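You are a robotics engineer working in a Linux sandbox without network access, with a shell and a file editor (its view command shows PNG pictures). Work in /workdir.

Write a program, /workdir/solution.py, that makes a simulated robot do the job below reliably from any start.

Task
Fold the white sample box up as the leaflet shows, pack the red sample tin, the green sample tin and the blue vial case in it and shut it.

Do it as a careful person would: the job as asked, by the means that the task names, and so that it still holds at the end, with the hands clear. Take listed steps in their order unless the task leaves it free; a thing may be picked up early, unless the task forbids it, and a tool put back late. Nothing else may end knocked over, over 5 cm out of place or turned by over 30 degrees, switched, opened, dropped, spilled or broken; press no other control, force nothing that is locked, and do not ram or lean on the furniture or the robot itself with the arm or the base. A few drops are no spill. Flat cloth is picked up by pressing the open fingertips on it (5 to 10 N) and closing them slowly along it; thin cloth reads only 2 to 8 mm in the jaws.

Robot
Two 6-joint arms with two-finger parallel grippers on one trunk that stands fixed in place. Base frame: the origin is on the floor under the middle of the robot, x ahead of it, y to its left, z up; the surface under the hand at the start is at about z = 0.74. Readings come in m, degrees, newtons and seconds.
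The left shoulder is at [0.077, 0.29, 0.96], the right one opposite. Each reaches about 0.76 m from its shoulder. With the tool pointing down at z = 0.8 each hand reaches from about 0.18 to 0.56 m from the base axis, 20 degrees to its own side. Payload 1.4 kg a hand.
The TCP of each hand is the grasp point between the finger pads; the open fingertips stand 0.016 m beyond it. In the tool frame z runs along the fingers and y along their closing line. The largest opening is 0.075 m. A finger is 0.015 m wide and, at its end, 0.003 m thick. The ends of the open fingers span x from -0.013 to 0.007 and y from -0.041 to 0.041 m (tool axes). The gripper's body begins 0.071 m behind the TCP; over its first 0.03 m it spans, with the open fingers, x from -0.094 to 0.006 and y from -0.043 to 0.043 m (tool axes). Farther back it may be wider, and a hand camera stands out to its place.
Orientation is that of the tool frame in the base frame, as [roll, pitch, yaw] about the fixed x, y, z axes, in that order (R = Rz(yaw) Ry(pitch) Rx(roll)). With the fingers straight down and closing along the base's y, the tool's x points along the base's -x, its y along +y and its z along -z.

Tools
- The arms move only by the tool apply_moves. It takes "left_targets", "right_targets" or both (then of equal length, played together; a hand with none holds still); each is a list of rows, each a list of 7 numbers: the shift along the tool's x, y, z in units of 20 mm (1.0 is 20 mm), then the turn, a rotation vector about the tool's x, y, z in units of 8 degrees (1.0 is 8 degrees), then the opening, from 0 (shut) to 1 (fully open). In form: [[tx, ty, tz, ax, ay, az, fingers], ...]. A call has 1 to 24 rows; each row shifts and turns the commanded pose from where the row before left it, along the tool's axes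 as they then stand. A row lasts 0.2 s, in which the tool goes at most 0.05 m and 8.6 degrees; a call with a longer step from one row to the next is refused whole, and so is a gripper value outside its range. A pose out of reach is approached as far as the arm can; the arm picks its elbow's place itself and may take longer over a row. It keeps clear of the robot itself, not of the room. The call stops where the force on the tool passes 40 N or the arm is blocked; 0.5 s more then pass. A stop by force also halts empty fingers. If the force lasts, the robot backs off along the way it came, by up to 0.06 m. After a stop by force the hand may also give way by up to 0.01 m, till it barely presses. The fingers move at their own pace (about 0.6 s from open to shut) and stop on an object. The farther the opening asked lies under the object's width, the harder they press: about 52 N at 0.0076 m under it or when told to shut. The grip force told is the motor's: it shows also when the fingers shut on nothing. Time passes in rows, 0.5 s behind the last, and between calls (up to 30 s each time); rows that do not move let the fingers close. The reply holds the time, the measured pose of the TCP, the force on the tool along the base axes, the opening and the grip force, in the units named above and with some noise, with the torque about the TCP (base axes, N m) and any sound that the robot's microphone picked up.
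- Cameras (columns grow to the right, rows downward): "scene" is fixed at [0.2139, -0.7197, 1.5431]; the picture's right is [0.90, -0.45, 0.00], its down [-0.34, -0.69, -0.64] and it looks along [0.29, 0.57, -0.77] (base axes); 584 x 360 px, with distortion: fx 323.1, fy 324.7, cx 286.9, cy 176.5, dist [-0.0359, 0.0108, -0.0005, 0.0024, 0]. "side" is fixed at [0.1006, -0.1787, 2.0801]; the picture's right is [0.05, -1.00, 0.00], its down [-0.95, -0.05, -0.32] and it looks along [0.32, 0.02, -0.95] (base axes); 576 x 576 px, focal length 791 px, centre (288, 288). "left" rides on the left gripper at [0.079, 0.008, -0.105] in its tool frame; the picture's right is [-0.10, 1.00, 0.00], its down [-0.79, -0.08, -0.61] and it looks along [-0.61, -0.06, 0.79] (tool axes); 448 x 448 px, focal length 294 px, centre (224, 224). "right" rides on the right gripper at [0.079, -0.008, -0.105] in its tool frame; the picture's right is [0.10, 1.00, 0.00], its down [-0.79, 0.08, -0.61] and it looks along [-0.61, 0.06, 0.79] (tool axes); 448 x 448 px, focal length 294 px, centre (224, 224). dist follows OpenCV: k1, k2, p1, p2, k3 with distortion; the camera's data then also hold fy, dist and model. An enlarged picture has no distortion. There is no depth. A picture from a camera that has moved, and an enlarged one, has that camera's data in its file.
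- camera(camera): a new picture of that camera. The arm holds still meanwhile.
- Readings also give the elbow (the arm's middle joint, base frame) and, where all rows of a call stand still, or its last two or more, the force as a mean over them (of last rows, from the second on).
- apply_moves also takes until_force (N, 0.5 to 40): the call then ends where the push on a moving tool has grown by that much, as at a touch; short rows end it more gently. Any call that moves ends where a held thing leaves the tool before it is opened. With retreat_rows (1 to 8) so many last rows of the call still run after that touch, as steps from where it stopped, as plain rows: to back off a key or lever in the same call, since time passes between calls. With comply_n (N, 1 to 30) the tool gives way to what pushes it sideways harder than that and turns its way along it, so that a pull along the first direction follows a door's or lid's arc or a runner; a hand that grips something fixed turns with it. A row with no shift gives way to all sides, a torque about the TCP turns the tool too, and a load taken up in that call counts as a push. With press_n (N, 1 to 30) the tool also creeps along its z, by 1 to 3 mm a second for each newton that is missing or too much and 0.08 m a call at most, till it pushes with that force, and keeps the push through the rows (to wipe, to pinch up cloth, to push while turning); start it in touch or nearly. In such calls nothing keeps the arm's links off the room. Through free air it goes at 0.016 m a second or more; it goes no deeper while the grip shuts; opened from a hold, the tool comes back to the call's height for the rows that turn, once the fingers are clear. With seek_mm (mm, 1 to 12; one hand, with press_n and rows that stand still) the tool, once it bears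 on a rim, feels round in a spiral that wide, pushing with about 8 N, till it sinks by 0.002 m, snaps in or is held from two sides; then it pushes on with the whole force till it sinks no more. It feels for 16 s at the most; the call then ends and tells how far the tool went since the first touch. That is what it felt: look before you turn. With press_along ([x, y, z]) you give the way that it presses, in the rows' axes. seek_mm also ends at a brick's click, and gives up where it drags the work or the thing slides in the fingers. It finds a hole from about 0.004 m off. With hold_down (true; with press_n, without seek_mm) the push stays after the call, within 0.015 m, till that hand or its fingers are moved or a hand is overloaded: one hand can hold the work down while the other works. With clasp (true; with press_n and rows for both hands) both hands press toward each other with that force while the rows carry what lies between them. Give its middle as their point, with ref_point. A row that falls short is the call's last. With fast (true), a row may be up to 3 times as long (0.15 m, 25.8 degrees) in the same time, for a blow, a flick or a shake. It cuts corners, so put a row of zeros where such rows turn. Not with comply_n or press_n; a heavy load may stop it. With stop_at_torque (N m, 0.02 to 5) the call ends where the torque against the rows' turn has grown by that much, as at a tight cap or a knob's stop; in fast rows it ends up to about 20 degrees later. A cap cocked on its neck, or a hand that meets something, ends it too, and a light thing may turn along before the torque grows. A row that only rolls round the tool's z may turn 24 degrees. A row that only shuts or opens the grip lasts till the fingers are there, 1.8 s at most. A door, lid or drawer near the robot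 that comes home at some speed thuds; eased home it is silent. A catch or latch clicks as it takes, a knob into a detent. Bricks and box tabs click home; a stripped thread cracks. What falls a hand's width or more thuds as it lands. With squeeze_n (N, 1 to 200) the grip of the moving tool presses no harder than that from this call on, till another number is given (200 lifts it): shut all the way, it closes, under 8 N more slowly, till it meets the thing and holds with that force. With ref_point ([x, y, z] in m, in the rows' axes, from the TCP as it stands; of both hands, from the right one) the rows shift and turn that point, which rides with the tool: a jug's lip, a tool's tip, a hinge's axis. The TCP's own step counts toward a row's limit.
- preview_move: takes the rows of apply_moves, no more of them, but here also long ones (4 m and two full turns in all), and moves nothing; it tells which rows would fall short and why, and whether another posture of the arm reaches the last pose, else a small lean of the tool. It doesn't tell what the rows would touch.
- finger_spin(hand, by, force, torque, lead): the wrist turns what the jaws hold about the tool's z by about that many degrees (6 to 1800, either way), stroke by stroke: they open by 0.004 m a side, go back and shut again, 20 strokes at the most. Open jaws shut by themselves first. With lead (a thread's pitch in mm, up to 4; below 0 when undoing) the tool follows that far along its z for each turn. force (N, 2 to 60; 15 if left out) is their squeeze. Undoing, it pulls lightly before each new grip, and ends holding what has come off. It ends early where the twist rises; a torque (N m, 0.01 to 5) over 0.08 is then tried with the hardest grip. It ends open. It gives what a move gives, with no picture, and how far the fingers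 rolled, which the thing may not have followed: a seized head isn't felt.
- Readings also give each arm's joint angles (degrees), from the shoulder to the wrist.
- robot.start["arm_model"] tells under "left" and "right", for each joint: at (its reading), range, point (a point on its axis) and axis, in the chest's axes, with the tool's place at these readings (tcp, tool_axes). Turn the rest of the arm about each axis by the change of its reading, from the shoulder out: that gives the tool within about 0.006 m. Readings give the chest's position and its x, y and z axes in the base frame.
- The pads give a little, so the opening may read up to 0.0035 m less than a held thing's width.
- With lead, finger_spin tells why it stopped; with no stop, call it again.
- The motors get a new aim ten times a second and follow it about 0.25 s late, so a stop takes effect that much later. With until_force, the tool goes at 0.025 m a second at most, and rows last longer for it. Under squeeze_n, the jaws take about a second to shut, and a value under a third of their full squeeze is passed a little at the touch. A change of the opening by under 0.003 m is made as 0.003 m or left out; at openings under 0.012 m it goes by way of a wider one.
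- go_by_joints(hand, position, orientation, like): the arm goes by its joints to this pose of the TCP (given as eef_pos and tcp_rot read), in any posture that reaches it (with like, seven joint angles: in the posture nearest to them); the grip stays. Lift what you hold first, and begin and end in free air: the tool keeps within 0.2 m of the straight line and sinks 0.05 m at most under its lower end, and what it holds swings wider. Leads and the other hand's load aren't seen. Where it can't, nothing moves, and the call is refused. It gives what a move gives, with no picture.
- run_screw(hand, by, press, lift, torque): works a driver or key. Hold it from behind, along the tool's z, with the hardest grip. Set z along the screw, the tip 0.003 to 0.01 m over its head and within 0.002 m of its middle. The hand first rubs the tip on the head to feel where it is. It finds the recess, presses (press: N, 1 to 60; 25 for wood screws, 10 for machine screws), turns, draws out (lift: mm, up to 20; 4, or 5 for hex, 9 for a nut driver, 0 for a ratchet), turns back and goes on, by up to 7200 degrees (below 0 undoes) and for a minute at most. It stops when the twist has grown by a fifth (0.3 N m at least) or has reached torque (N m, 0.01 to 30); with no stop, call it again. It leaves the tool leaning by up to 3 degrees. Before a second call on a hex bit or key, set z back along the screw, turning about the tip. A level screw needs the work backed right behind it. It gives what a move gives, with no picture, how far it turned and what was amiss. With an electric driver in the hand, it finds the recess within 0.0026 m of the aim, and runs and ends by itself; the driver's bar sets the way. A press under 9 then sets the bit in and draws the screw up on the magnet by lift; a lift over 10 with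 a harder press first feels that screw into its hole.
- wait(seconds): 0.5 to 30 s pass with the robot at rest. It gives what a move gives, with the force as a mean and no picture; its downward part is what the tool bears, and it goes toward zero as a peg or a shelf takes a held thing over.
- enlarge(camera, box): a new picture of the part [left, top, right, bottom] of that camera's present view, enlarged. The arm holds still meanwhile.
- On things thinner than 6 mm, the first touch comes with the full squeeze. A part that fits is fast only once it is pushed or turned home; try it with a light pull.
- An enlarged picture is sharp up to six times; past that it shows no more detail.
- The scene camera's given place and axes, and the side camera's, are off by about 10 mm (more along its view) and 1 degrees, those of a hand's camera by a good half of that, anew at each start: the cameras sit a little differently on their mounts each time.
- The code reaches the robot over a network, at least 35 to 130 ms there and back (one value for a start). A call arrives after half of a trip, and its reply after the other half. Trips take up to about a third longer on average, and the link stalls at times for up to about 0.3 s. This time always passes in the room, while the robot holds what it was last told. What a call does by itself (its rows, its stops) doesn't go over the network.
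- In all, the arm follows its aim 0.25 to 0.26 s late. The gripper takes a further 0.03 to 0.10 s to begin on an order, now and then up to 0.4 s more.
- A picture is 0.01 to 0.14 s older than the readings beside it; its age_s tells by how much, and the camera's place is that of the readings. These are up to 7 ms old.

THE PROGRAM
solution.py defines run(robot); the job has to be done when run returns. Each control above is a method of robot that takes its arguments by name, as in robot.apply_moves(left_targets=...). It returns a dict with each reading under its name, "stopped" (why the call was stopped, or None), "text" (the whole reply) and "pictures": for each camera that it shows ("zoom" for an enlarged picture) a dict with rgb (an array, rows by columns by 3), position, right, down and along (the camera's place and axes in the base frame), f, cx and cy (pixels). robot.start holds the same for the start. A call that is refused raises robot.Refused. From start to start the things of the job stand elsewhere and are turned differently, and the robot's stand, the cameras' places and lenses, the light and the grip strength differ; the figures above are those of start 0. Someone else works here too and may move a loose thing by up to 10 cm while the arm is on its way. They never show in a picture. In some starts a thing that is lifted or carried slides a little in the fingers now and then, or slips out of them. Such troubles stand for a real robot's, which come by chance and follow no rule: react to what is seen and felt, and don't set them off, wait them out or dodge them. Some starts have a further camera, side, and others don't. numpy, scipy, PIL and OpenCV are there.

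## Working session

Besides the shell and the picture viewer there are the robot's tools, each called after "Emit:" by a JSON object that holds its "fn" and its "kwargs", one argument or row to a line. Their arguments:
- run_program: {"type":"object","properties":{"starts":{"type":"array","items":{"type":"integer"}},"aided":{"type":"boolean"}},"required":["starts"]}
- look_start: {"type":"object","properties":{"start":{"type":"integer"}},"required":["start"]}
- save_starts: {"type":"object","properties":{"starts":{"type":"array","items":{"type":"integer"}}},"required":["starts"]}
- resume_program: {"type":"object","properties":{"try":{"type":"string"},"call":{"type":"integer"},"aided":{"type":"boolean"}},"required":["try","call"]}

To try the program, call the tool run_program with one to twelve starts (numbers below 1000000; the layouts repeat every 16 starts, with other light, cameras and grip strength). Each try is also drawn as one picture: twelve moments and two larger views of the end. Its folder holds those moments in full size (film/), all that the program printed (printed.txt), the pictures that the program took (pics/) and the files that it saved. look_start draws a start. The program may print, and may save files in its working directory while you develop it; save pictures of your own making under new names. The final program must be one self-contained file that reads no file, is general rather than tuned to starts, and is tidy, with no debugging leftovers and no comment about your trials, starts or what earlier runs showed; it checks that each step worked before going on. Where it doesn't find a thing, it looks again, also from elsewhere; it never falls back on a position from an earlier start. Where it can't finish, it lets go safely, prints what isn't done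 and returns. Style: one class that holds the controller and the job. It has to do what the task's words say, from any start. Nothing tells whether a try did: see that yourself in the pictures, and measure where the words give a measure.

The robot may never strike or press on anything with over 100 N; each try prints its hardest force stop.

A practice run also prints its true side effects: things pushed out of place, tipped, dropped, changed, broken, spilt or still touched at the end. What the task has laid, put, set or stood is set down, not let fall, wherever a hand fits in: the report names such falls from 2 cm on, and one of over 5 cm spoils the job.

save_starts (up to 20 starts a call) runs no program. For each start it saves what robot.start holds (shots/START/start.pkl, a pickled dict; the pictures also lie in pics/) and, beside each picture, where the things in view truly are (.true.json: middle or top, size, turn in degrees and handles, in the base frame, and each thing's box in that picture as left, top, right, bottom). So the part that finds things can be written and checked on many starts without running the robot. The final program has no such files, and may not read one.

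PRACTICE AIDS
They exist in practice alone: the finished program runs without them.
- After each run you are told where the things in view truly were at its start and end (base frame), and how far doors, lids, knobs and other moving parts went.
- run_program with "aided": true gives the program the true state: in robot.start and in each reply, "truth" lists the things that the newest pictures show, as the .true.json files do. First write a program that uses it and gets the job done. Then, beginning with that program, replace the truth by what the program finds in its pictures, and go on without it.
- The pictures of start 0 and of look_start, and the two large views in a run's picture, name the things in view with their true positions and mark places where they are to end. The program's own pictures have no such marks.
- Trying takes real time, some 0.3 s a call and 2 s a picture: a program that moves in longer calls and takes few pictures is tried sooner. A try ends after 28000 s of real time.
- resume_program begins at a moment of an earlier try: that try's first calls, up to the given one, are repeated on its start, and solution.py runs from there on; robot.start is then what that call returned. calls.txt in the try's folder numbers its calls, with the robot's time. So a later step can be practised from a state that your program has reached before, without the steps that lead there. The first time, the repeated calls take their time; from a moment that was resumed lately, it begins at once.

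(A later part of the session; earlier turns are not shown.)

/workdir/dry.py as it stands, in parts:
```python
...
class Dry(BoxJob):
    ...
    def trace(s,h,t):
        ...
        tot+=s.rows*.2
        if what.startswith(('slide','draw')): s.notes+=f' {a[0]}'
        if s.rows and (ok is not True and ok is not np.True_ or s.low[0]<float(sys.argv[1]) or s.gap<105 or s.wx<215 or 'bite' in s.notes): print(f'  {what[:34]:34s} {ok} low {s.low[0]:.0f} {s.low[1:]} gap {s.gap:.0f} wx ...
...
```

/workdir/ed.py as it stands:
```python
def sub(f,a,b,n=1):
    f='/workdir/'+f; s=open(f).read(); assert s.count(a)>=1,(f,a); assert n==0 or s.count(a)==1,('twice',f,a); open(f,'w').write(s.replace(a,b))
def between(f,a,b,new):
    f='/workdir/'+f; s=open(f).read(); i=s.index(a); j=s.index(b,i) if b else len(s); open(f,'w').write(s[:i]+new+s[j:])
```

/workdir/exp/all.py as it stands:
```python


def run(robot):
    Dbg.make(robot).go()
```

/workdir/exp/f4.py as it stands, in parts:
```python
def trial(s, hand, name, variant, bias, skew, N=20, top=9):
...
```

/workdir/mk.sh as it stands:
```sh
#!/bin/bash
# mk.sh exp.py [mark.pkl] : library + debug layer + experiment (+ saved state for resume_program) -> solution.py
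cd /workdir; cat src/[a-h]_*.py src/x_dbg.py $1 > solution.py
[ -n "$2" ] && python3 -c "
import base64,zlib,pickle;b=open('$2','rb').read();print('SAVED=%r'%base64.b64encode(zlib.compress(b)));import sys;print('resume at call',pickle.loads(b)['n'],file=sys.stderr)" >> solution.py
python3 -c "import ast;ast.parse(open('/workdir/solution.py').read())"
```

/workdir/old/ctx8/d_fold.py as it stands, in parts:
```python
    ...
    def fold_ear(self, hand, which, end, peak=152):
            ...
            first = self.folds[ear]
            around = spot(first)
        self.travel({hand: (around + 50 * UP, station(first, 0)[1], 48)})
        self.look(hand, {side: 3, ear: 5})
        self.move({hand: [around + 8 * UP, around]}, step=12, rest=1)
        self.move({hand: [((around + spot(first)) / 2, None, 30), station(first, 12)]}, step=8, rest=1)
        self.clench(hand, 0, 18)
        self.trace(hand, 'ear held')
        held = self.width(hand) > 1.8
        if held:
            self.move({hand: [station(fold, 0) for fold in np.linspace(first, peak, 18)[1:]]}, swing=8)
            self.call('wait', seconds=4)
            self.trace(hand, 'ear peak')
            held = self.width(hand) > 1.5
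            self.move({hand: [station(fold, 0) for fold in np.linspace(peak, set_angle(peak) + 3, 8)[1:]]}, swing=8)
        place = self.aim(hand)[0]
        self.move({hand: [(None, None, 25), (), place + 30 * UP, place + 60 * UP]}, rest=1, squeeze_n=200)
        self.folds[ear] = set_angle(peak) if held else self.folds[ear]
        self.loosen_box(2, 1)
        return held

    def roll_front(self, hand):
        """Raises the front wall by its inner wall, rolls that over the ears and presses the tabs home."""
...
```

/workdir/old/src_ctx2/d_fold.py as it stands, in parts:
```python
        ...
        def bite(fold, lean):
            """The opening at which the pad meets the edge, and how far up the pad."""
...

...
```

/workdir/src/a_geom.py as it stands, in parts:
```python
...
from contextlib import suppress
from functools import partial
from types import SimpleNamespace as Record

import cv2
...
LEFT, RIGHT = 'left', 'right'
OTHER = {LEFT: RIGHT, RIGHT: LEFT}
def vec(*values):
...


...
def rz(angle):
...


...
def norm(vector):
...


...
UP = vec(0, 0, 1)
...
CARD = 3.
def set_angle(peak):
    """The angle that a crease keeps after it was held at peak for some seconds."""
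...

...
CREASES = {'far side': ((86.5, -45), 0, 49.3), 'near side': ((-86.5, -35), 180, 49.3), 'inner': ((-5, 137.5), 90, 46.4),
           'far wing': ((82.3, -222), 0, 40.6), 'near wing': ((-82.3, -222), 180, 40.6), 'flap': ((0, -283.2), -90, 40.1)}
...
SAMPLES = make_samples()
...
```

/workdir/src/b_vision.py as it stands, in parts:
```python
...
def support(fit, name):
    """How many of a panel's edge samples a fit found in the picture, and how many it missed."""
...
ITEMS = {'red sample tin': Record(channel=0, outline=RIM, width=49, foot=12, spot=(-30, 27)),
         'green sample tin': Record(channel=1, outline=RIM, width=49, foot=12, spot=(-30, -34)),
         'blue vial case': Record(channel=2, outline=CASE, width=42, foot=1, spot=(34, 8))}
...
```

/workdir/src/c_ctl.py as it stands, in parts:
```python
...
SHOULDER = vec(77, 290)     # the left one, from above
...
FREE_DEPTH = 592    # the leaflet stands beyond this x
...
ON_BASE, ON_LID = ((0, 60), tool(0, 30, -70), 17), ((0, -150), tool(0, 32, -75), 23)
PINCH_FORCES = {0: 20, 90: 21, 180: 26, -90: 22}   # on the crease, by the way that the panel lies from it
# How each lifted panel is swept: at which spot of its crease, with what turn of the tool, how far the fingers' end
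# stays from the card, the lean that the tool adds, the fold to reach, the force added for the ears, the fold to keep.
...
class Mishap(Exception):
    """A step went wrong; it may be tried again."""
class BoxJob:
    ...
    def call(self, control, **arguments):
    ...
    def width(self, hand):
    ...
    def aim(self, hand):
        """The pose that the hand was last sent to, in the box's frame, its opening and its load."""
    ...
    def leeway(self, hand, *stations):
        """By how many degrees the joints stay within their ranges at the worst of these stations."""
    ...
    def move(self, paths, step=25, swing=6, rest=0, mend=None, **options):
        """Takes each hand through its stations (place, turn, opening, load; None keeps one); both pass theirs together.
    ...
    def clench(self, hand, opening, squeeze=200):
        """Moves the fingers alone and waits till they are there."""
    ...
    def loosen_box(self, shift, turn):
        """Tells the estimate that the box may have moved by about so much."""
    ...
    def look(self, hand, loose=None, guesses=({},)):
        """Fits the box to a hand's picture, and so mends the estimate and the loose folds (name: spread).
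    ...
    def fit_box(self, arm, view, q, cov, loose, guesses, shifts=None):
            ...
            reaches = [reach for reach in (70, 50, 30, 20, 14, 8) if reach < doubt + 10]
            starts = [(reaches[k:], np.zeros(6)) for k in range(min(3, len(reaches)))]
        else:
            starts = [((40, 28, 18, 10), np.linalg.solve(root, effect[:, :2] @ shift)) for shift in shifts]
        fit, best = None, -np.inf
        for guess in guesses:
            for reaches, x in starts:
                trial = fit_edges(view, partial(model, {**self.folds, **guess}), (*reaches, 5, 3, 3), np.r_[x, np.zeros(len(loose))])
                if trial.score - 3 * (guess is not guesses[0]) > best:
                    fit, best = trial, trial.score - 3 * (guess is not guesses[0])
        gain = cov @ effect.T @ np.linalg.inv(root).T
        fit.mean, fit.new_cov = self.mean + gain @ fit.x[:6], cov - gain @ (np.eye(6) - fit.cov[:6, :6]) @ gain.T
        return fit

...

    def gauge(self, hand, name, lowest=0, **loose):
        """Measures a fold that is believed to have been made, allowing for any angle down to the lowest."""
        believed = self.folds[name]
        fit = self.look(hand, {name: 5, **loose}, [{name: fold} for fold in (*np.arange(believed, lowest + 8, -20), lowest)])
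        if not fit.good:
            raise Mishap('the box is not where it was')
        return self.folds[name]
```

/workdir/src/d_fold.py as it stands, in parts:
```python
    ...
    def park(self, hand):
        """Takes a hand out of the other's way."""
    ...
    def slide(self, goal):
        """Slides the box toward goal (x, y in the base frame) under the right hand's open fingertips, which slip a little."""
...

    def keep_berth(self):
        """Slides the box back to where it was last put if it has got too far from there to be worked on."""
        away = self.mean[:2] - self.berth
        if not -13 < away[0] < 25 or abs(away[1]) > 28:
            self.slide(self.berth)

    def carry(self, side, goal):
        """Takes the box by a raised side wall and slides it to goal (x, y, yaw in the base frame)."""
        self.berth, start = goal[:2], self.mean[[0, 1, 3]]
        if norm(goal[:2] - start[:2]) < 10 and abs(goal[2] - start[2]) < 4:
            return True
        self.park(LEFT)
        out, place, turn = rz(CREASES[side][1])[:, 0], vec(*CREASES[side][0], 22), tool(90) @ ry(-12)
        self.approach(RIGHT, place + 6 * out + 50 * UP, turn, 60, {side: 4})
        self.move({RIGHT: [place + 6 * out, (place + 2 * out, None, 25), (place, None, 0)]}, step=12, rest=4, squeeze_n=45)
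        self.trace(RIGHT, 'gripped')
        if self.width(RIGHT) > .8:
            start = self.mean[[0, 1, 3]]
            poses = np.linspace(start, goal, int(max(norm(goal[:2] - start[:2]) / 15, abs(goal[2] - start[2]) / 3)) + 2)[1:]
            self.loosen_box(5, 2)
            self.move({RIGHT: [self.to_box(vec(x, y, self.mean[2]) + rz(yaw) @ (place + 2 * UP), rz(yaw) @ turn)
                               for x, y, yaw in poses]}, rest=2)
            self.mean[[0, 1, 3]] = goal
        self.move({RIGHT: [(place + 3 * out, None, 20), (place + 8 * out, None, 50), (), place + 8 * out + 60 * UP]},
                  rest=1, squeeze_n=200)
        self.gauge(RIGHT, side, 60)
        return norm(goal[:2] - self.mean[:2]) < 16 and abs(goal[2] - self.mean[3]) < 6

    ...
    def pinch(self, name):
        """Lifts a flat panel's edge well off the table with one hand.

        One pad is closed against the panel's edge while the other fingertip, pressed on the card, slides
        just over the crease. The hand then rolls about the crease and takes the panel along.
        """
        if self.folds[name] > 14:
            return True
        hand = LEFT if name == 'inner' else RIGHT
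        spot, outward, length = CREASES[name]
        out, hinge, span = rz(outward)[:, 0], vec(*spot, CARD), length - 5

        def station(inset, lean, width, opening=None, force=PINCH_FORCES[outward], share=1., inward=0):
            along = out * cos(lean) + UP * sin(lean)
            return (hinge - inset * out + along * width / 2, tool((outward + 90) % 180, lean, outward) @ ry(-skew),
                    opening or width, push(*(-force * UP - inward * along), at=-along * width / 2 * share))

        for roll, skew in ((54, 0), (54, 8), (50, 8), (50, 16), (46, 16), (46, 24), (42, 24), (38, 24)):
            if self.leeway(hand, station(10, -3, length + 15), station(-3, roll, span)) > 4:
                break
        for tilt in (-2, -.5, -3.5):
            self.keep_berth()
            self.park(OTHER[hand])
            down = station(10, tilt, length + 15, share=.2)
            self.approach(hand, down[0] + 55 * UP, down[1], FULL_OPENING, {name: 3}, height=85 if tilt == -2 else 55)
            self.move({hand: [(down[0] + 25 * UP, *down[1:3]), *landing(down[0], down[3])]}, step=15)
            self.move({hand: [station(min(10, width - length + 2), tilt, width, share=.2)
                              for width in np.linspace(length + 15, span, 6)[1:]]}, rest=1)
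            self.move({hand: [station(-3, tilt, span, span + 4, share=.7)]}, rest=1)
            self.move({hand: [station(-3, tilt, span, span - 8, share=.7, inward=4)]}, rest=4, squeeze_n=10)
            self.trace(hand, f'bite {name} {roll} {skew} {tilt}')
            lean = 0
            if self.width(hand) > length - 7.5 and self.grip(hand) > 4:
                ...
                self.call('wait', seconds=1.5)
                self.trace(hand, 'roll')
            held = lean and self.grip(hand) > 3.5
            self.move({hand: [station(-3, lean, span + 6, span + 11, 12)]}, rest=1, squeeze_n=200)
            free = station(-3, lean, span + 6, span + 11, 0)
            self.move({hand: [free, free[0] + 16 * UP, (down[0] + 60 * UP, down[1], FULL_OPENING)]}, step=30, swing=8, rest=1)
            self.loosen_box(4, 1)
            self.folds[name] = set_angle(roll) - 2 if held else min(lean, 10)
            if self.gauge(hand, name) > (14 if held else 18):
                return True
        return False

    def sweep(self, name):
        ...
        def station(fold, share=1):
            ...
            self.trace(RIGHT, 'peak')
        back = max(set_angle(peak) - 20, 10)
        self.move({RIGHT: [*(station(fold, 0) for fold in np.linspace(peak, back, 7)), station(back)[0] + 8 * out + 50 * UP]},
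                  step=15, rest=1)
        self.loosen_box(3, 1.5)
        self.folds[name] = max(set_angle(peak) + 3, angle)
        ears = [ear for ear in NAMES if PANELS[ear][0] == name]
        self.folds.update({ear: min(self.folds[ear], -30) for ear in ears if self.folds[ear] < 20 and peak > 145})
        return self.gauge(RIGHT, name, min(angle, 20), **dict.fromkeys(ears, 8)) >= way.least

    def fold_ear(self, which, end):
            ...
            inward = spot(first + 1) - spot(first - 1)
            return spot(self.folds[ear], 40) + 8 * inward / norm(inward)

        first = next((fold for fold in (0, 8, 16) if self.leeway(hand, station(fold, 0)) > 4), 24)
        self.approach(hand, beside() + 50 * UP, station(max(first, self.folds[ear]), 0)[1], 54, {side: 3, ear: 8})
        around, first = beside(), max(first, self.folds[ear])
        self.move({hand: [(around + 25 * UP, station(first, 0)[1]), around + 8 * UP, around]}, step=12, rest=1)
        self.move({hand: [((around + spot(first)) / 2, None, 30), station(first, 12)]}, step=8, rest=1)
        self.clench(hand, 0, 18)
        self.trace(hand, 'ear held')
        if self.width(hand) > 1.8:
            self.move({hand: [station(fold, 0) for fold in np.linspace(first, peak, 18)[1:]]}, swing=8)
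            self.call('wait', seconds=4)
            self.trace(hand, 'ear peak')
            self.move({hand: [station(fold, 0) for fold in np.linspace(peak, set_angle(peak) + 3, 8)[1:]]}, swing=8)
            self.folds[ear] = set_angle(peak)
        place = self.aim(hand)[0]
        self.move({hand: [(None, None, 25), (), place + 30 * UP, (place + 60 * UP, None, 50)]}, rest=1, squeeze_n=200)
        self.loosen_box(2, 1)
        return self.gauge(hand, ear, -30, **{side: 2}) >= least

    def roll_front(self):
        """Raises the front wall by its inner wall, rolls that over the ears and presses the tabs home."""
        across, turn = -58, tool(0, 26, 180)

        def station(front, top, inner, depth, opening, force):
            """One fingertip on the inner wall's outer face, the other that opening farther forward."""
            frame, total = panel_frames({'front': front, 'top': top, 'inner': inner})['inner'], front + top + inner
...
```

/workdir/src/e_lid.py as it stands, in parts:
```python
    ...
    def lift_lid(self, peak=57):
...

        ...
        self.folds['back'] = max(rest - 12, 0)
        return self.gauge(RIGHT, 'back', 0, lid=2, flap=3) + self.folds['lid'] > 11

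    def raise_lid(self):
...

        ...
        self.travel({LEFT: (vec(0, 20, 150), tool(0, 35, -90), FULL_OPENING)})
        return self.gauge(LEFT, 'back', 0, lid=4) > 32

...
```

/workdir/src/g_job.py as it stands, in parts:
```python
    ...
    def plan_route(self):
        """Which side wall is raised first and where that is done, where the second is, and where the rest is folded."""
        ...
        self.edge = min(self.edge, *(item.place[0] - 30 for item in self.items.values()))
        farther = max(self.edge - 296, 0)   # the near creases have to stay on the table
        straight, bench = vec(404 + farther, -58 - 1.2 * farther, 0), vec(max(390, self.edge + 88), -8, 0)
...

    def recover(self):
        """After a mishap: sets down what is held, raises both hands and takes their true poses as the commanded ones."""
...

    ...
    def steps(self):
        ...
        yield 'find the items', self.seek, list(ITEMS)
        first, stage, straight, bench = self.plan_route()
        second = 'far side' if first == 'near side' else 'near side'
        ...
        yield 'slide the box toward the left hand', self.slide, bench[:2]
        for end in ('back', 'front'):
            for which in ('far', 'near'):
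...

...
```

```bash
cd /workdir; cat > /tmp/e3.py <<'E'
exec(open('/workdir/ed.py').read())
between('src/d_fold.py', "        for roll, skew in ((54, 0)", "            self.keep_berth()\n            self.park(OTHER",
"""        # A lean along the crease can spare the wrist, but it weakens the bite.
        for roll, skew in sorted(product(range(34, 56, 2), (0, 8, 16, 24)), key=lambda way: way[1] - way[0] - 3 * min(way[0], 46)):
            if self.leeway(hand, station(10, -3, length + 15), station(-3, roll, span)) > 2.5:
                break
        for k, tilt in enumerate(tilts):
""")
sub('src/d_fold.py', "force=PINCH_FORCES[outward], share", "force=pressure, share")
sub('src/d_fold.py', "        out, hinge, span = rz(outward)[:, 0], vec(*spot, CARD), length - 5\n", "        out, hinge, span = rz(outward)[:, 0], vec(*spot, CARD), length - 5\n        pressure, tilts = (25, (-3.5, -4.5, -2.5)) if outward == 180 else (21, (-2, -1, -3.5))\n")
sub('src/c_ctl.py', "PINCH_FORCES = {0: 20, 90: 21, 180: 26, -90: 22}   # on the crease, by the way that the panel lies from it\n", "")
sub('src/d_fold.py', "down = station(10, tilt, length + 15, share=.2)", "down = station(10, tilt, length + 15, force=18, share=.2)")
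sub('src/d_fold.py', "height=85 if tilt == -2 else 55)", "height=55 if k else 85)")
sub('src/a_geom.py', "from functools import partial\n", "from functools import partial\nfrom itertools import product\n")
sub('src/d_fold.py', "if not -13 < away[0] < 25 or", "if not -13 < away[0] < 15 or")
# route
between('src/g_job.py', "        farther = max(self.edge - 296", "    def recover", """        farther = max(self.edge - 296, 0)   # the near creases have to be on the table while they are pressed
        route = Record(first='far side', second='near side', straight=vec(404 + farther, -58 - 1.2 * farther, 0),
                       bench=vec(max(390, self.edge + 88), -8, 0))
        route.nearer, reachable = vec(404, route.straight[1]), route.straight[0] + 5
        if yaw > 3 and x > 395:
            route.first, route.second = route.second, route.first
            reachable = 318 + farther - (rz(yaw) @ vec(*CREASES['near side'][0], 0))[0]
        x = min(x, reachable)
        if y < -142:    # on its way to the left the blank has to pass in front of the leaflet
            x, y = min(x, FREE_DEPTH - (SAMPLES[:, 1:3] @ rz(yaw)[0, :2]).max()), -130
        route.drawn, route.stage = vec(x, self.mean[1], yaw), vec(x, y, yaw)
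        route.poses = np.vstack([np.linspace(*ends, 6)[1:] for ends in zip(
            (self.mean[[0, 1, 3]], route.drawn, route.stage, route.straight), (route.drawn, route.stage, route.straight, route.bench))])
        return route

""")
between('src/g_job.py', "        first, stage, straight, bench = self.plan_route()", "        for end in ('back', 'front')", """        route = self.plan_route()
        for name in sorted(ITEMS, key=lambda name: norm(self.items[name].place[:2] - SHOULDER)):
            yield f'move the {name} out of the way', self.clear_away, name, route.poses
        yield 'draw the blank near', self.slide, route.drawn[:2]
        yield 'slide the blank to the left', self.slide, route.stage[:2]
        yield f'raise the {route.first}', self.sweep, route.first
        yield 'set the box straight', self.carry, route.first, route.straight
        for name in ('near side', 'near wing'):
            yield f'break the crease of the {name}', self.pinch, name
        yield 'draw the box within reach', self.draw_box, route.nearer
        for name in ('far side', 'far wing', 'flap', 'inner'):
            yield f'break the crease of the {name}', self.pinch, name
        for name in (route.second, route.first):
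            yield f'raise the {name}', self.sweep, name
        yield 'slide the box toward the left hand', self.slide, route.bench[:2]
""")
sub('src/g_job.py', "self.draw_box, route.nearer", "self.moor, route.nearer")
between('src/d_fold.py', "    def keep_berth(self):", "    def carry(", '''    def moor(self, berth):
        """Slides the box to a berth unless it lies near enough to that to be worked on."""
        self.berth, away = berth, self.mean[:2] - berth
        return (-13 < away[0] < 13 and abs(away[1]) < 28) or self.slide(berth)

''')
sub('src/d_fold.py', "self.keep_berth()", "self.moor(self.berth)", 0)
# gauge
between('src/c_ctl.py', "    def gauge(self", None, '''    def gauge(self, hand, name, others=(), **loose):
        """Measures a fold, which is as believed or near one of the other angles."""
        believed = self.folds[name]
        fit = self.look(hand, {name: 5, **loose}, [{name: fold} for fold in (believed, *others) if not 0 < abs(fold - believed) < 8])
        if not fit.good:
            raise Mishap('the box is not where it was')
        return self.folds[name]
''')
sub('src/c_ctl.py', """                if trial.score - 3 * (guess is not guesses[0]) > best:
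                    fit, best = trial, trial.score - 3 * (guess is not guesses[0])""",
"""                merit = trial.score - 3 * (guess is not guesses[0]) - .5 * sum(support(trial, name)[1] for name in guess)
                if merit > best:
                    fit, best = trial, merit""")
sub('src/d_fold.py', "self.gauge(RIGHT, side, 60)", "self.gauge(RIGHT, side, (70,))")
sub('src/d_fold.py', "if self.gauge(hand, name) > (14 if held else 18):", "if self.gauge(hand, name, (0, 20)) > (13 if held else 18):")
sub('src/d_fold.py', "if self.folds[name] > 14:", "if self.folds[name] > 13:")
sub('src/d_fold.py', "self.gauge(RIGHT, name, min(angle, 20), **dict.fromkeys(ears, 8))", "self.gauge(RIGHT, name, range(20, 100, 18), **dict.fromkeys(ears, 8))")
sub('src/e_lid.py', "self.gauge(RIGHT, 'back', 0, lid=2, flap=3)", "self.gauge(RIGHT, 'back', (0, 18), lid=2, flap=3)")
sub('src/e_lid.py', "self.gauge(LEFT, 'back', 0, lid=4)", "self.gauge(LEFT, 'back', (5, 23), lid=4)")
between('src/d_fold.py', "        if self.width(hand) > 1.8:\n            self.move({hand: [station(fold, 0) for fold in np.linspace(first", "    def roll_front", """        held = self.width(hand) > 1.8
        if held:
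            self.move({hand: [station(fold, 0) for fold in np.linspace(first, peak, 18)[1:]]}, swing=8)
            self.call('wait', seconds=4)
            self.trace(hand, 'ear peak')
            held = self.width(hand) > 1.8
            self.move({hand: [station(fold, 0) for fold in np.linspace(peak, set_angle(peak) + 3, 8)[1:]]}, swing=8)
            self.folds[ear] = set_angle(peak)
        place = self.aim(hand)[0]   # the ear is looked at from beside it, since it doesn't show edge on
        self.move({hand: [(None, None, 25), (), place + 32 * UP, (place + (0, 45 * along, 55), None, 50)]}, rest=1, squeeze_n=200)
        self.loosen_box(2, 1)
        return self.gauge(hand, ear, (72,) if held else range(-30, 100, 20), **{side: 2}) >= least

""")
sub('src/d_fold.py', "self.clench(hand, 0, 18)", "self.clench(hand, 0, 22)")
sub('dry.py', "s.notes+=f' {a[0]}'", "s.notes+=f' {a[0].round()}'")
E
python3 /tmp/e3.py; (python3 dry.py 0 0 8 4 > /tmp/d1.txt 2>&1 &) ; python3 dry.py 0 2 1 11 > /tmp/d2.txt 2>&1; sleep 5; cat /tmp/d1.txt /tmp/d2.txt | cut -c1-170
```

```text
== layout 0 [ 515.  -199.1] -14.0 edge 312
  break the crease of the near side  True low 1 ('R3', ([-108.,  -35.,   36.])) gap 380 wx 326 22s bite near side 44 8 -3.5
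  break the crease of the near wing  True low 2 ('R3', ([-100., -222.,   34.])) gap 380 wx 329 23s bite near wing 46 0 -3.5
  break the crease of the inner      True low 3 ('L3', ([ -5., 155.,  38.])) gap 314 wx 384 25s bite inner 52 24 -2
  total 721
== layout 8 [507.  -41.4] -331.0 edge 312
  raise the near side                True low 2 ('R3', ([-109.,  -35.,   34.])) gap 110 wx 271 62s bite near side 38 0 -3.5
  break the crease of the near wing  True low 2 ('R3', ([-100., -222.,   34.])) gap 391 wx 344 23s bite near wing 46 0 -3.5
  break the crease of the inner      True low 3 ('L3', ([ -5., 155.,  38.])) gap 314 wx 384 25s bite inner 52 24 -2
  total 692
== layout 4 [ 445.6 -242.6] -337.0 edge 262
  raise the near side                True low 3 ('R3', ([-107.,  -35.,   37.])) gap 111 wx 258 62s bite near side 46 0 -3.5
  break the crease of the near wing  True low 2 ('R3', ([ -99., -222.,   34.])) gap 373 wx 327 23s bite near wing 48 0 -3.5
  break the crease of the far side   True low -1 ('R6', ([109., -45.,  85.])) gap 365 wx 330 23s
  break the crease of the far wing   True low -1 ('R6', ([109., -45.,  85.])) gap 386 wx 375 22s
  break the crease of the inner      True low 4 ('L3', ([ -5., 156.,  37.])) gap 331 wx 393 25s bite inner 48 16 -2
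  total 712
== layout 2 [ 460.1 -202.6] -344.0 edge 312
  raise the near side                True low 1 ('R3', ([-108.,  -35.,   36.])) gap 112 wx 276 61s bite near side 44 0 -3.5
  break the crease of the near wing  True low 2 ('R3', ([-100., -222.,   34.])) gap 391 wx 344 23s bite near wing 46 0 -3.5
  break the crease of the inner      True low 3 ('L3', ([ -5., 155.,  38.])) gap 314 wx 384 25s bite inner 52 24 -2
  total 717
== layout 1 [412.6 -60. ] -348.0 edge 262
  raise the near side                True low 3 ('R3', ([-109.,  -35.,   35.])) gap 111 wx 256 61s bite near side 40 0 -3.5
  break the crease of the near wing  True low 2 ('R3', ([ -99., -222.,   34.])) gap 372 wx 327 23s bite near wing 48 0 -3.5
  break the crease of the far side   True low -1 ('R6', ([109., -45.,  85.])) gap 365 wx 330 23s
  break the crease of the far wing   True low -1 ('R6', ([109., -45.,  85.])) gap 386 wx 375 22s
  break the crease of the inner      True low 4 ('L3', ([ -5., 156.,  37.])) gap 331 wx 393 25s bite inner 48 16 -2
  total 680
== layout 11 [ 468.1 -181.7] -355.0 edge 262
  raise the near side                True low 3 ('R3', ([-108.,  -35.,   36.])) gap 113 wx 268 60s bite near side 44 0 -3.5
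  break the crease of the near wing  True low 2 ('R3', ([ -99., -222.,   34.])) gap 372 wx 327 23s bite near wing 48 0 -3.5
  break the crease of the far side   True low -1 ('R6', ([109., -45.,  85.])) gap 364 wx 330 23s
  break the crease of the far wing   True low -1 ('R6', ([109., -45.,  85.])) gap 386 wx 374 22s
  break the crease of the inner      True low 4 ('L3', ([ -5., 156.,  37.])) gap 331 wx 393 25s bite inner 48 16 -2
  total 690
```

```bash
cd /workdir; cat > /tmp/e4.py <<'E'
exec(open('/workdir/ed.py').read())
sub('src/d_fold.py', "sorted(product(range(34, 56, 2), (0, 8, 16, 24)), key=lambda way: way[1] - way[0] - 3 * min(way[0], 46))", "[(54, 0), (50, 0), *sorted(product(range(34, 48, 2), (0, 8, 16, 24)), key=lambda way: way[1] - 7 * way[0])]")
E
python3 /tmp/e4.py; python3 dry.py -9 8 1 | grep bite | cut -c1-170; ./mk.sh exp/all.py
```

```text
  raise the near side                True low 2 ('R3', ([-109.,  -35.,   34.])) gap 110 wx 271 62s bite near side 38 0 -3.5
  break the crease of the near wing  True low 2 ('R3', ([-100., -222.,   34.])) gap 391 wx 344 23s bite near wing 46 0 -3.5
  break the crease of the inner      True low 14 ('L3', ([ -5., 157.,  36.])) gap 317 wx 386 25s bite inner 46 24 -2
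  raise the near side                True low 3 ('R3', ([-107.,  -35.,   37.])) gap 111 wx 257 61s bite near side 46 24 -3.5
  break the crease of the near wing  True low 5 ('R3', ([-100., -222.,   34.])) gap 372 wx 327 23s bite near wing 46 0 -3.5
  break the crease of the inner      True low 7 ('L3', ([ -5., 157.,  36.])) gap 333 wx 393 25s bite inner 46 16 -2
```

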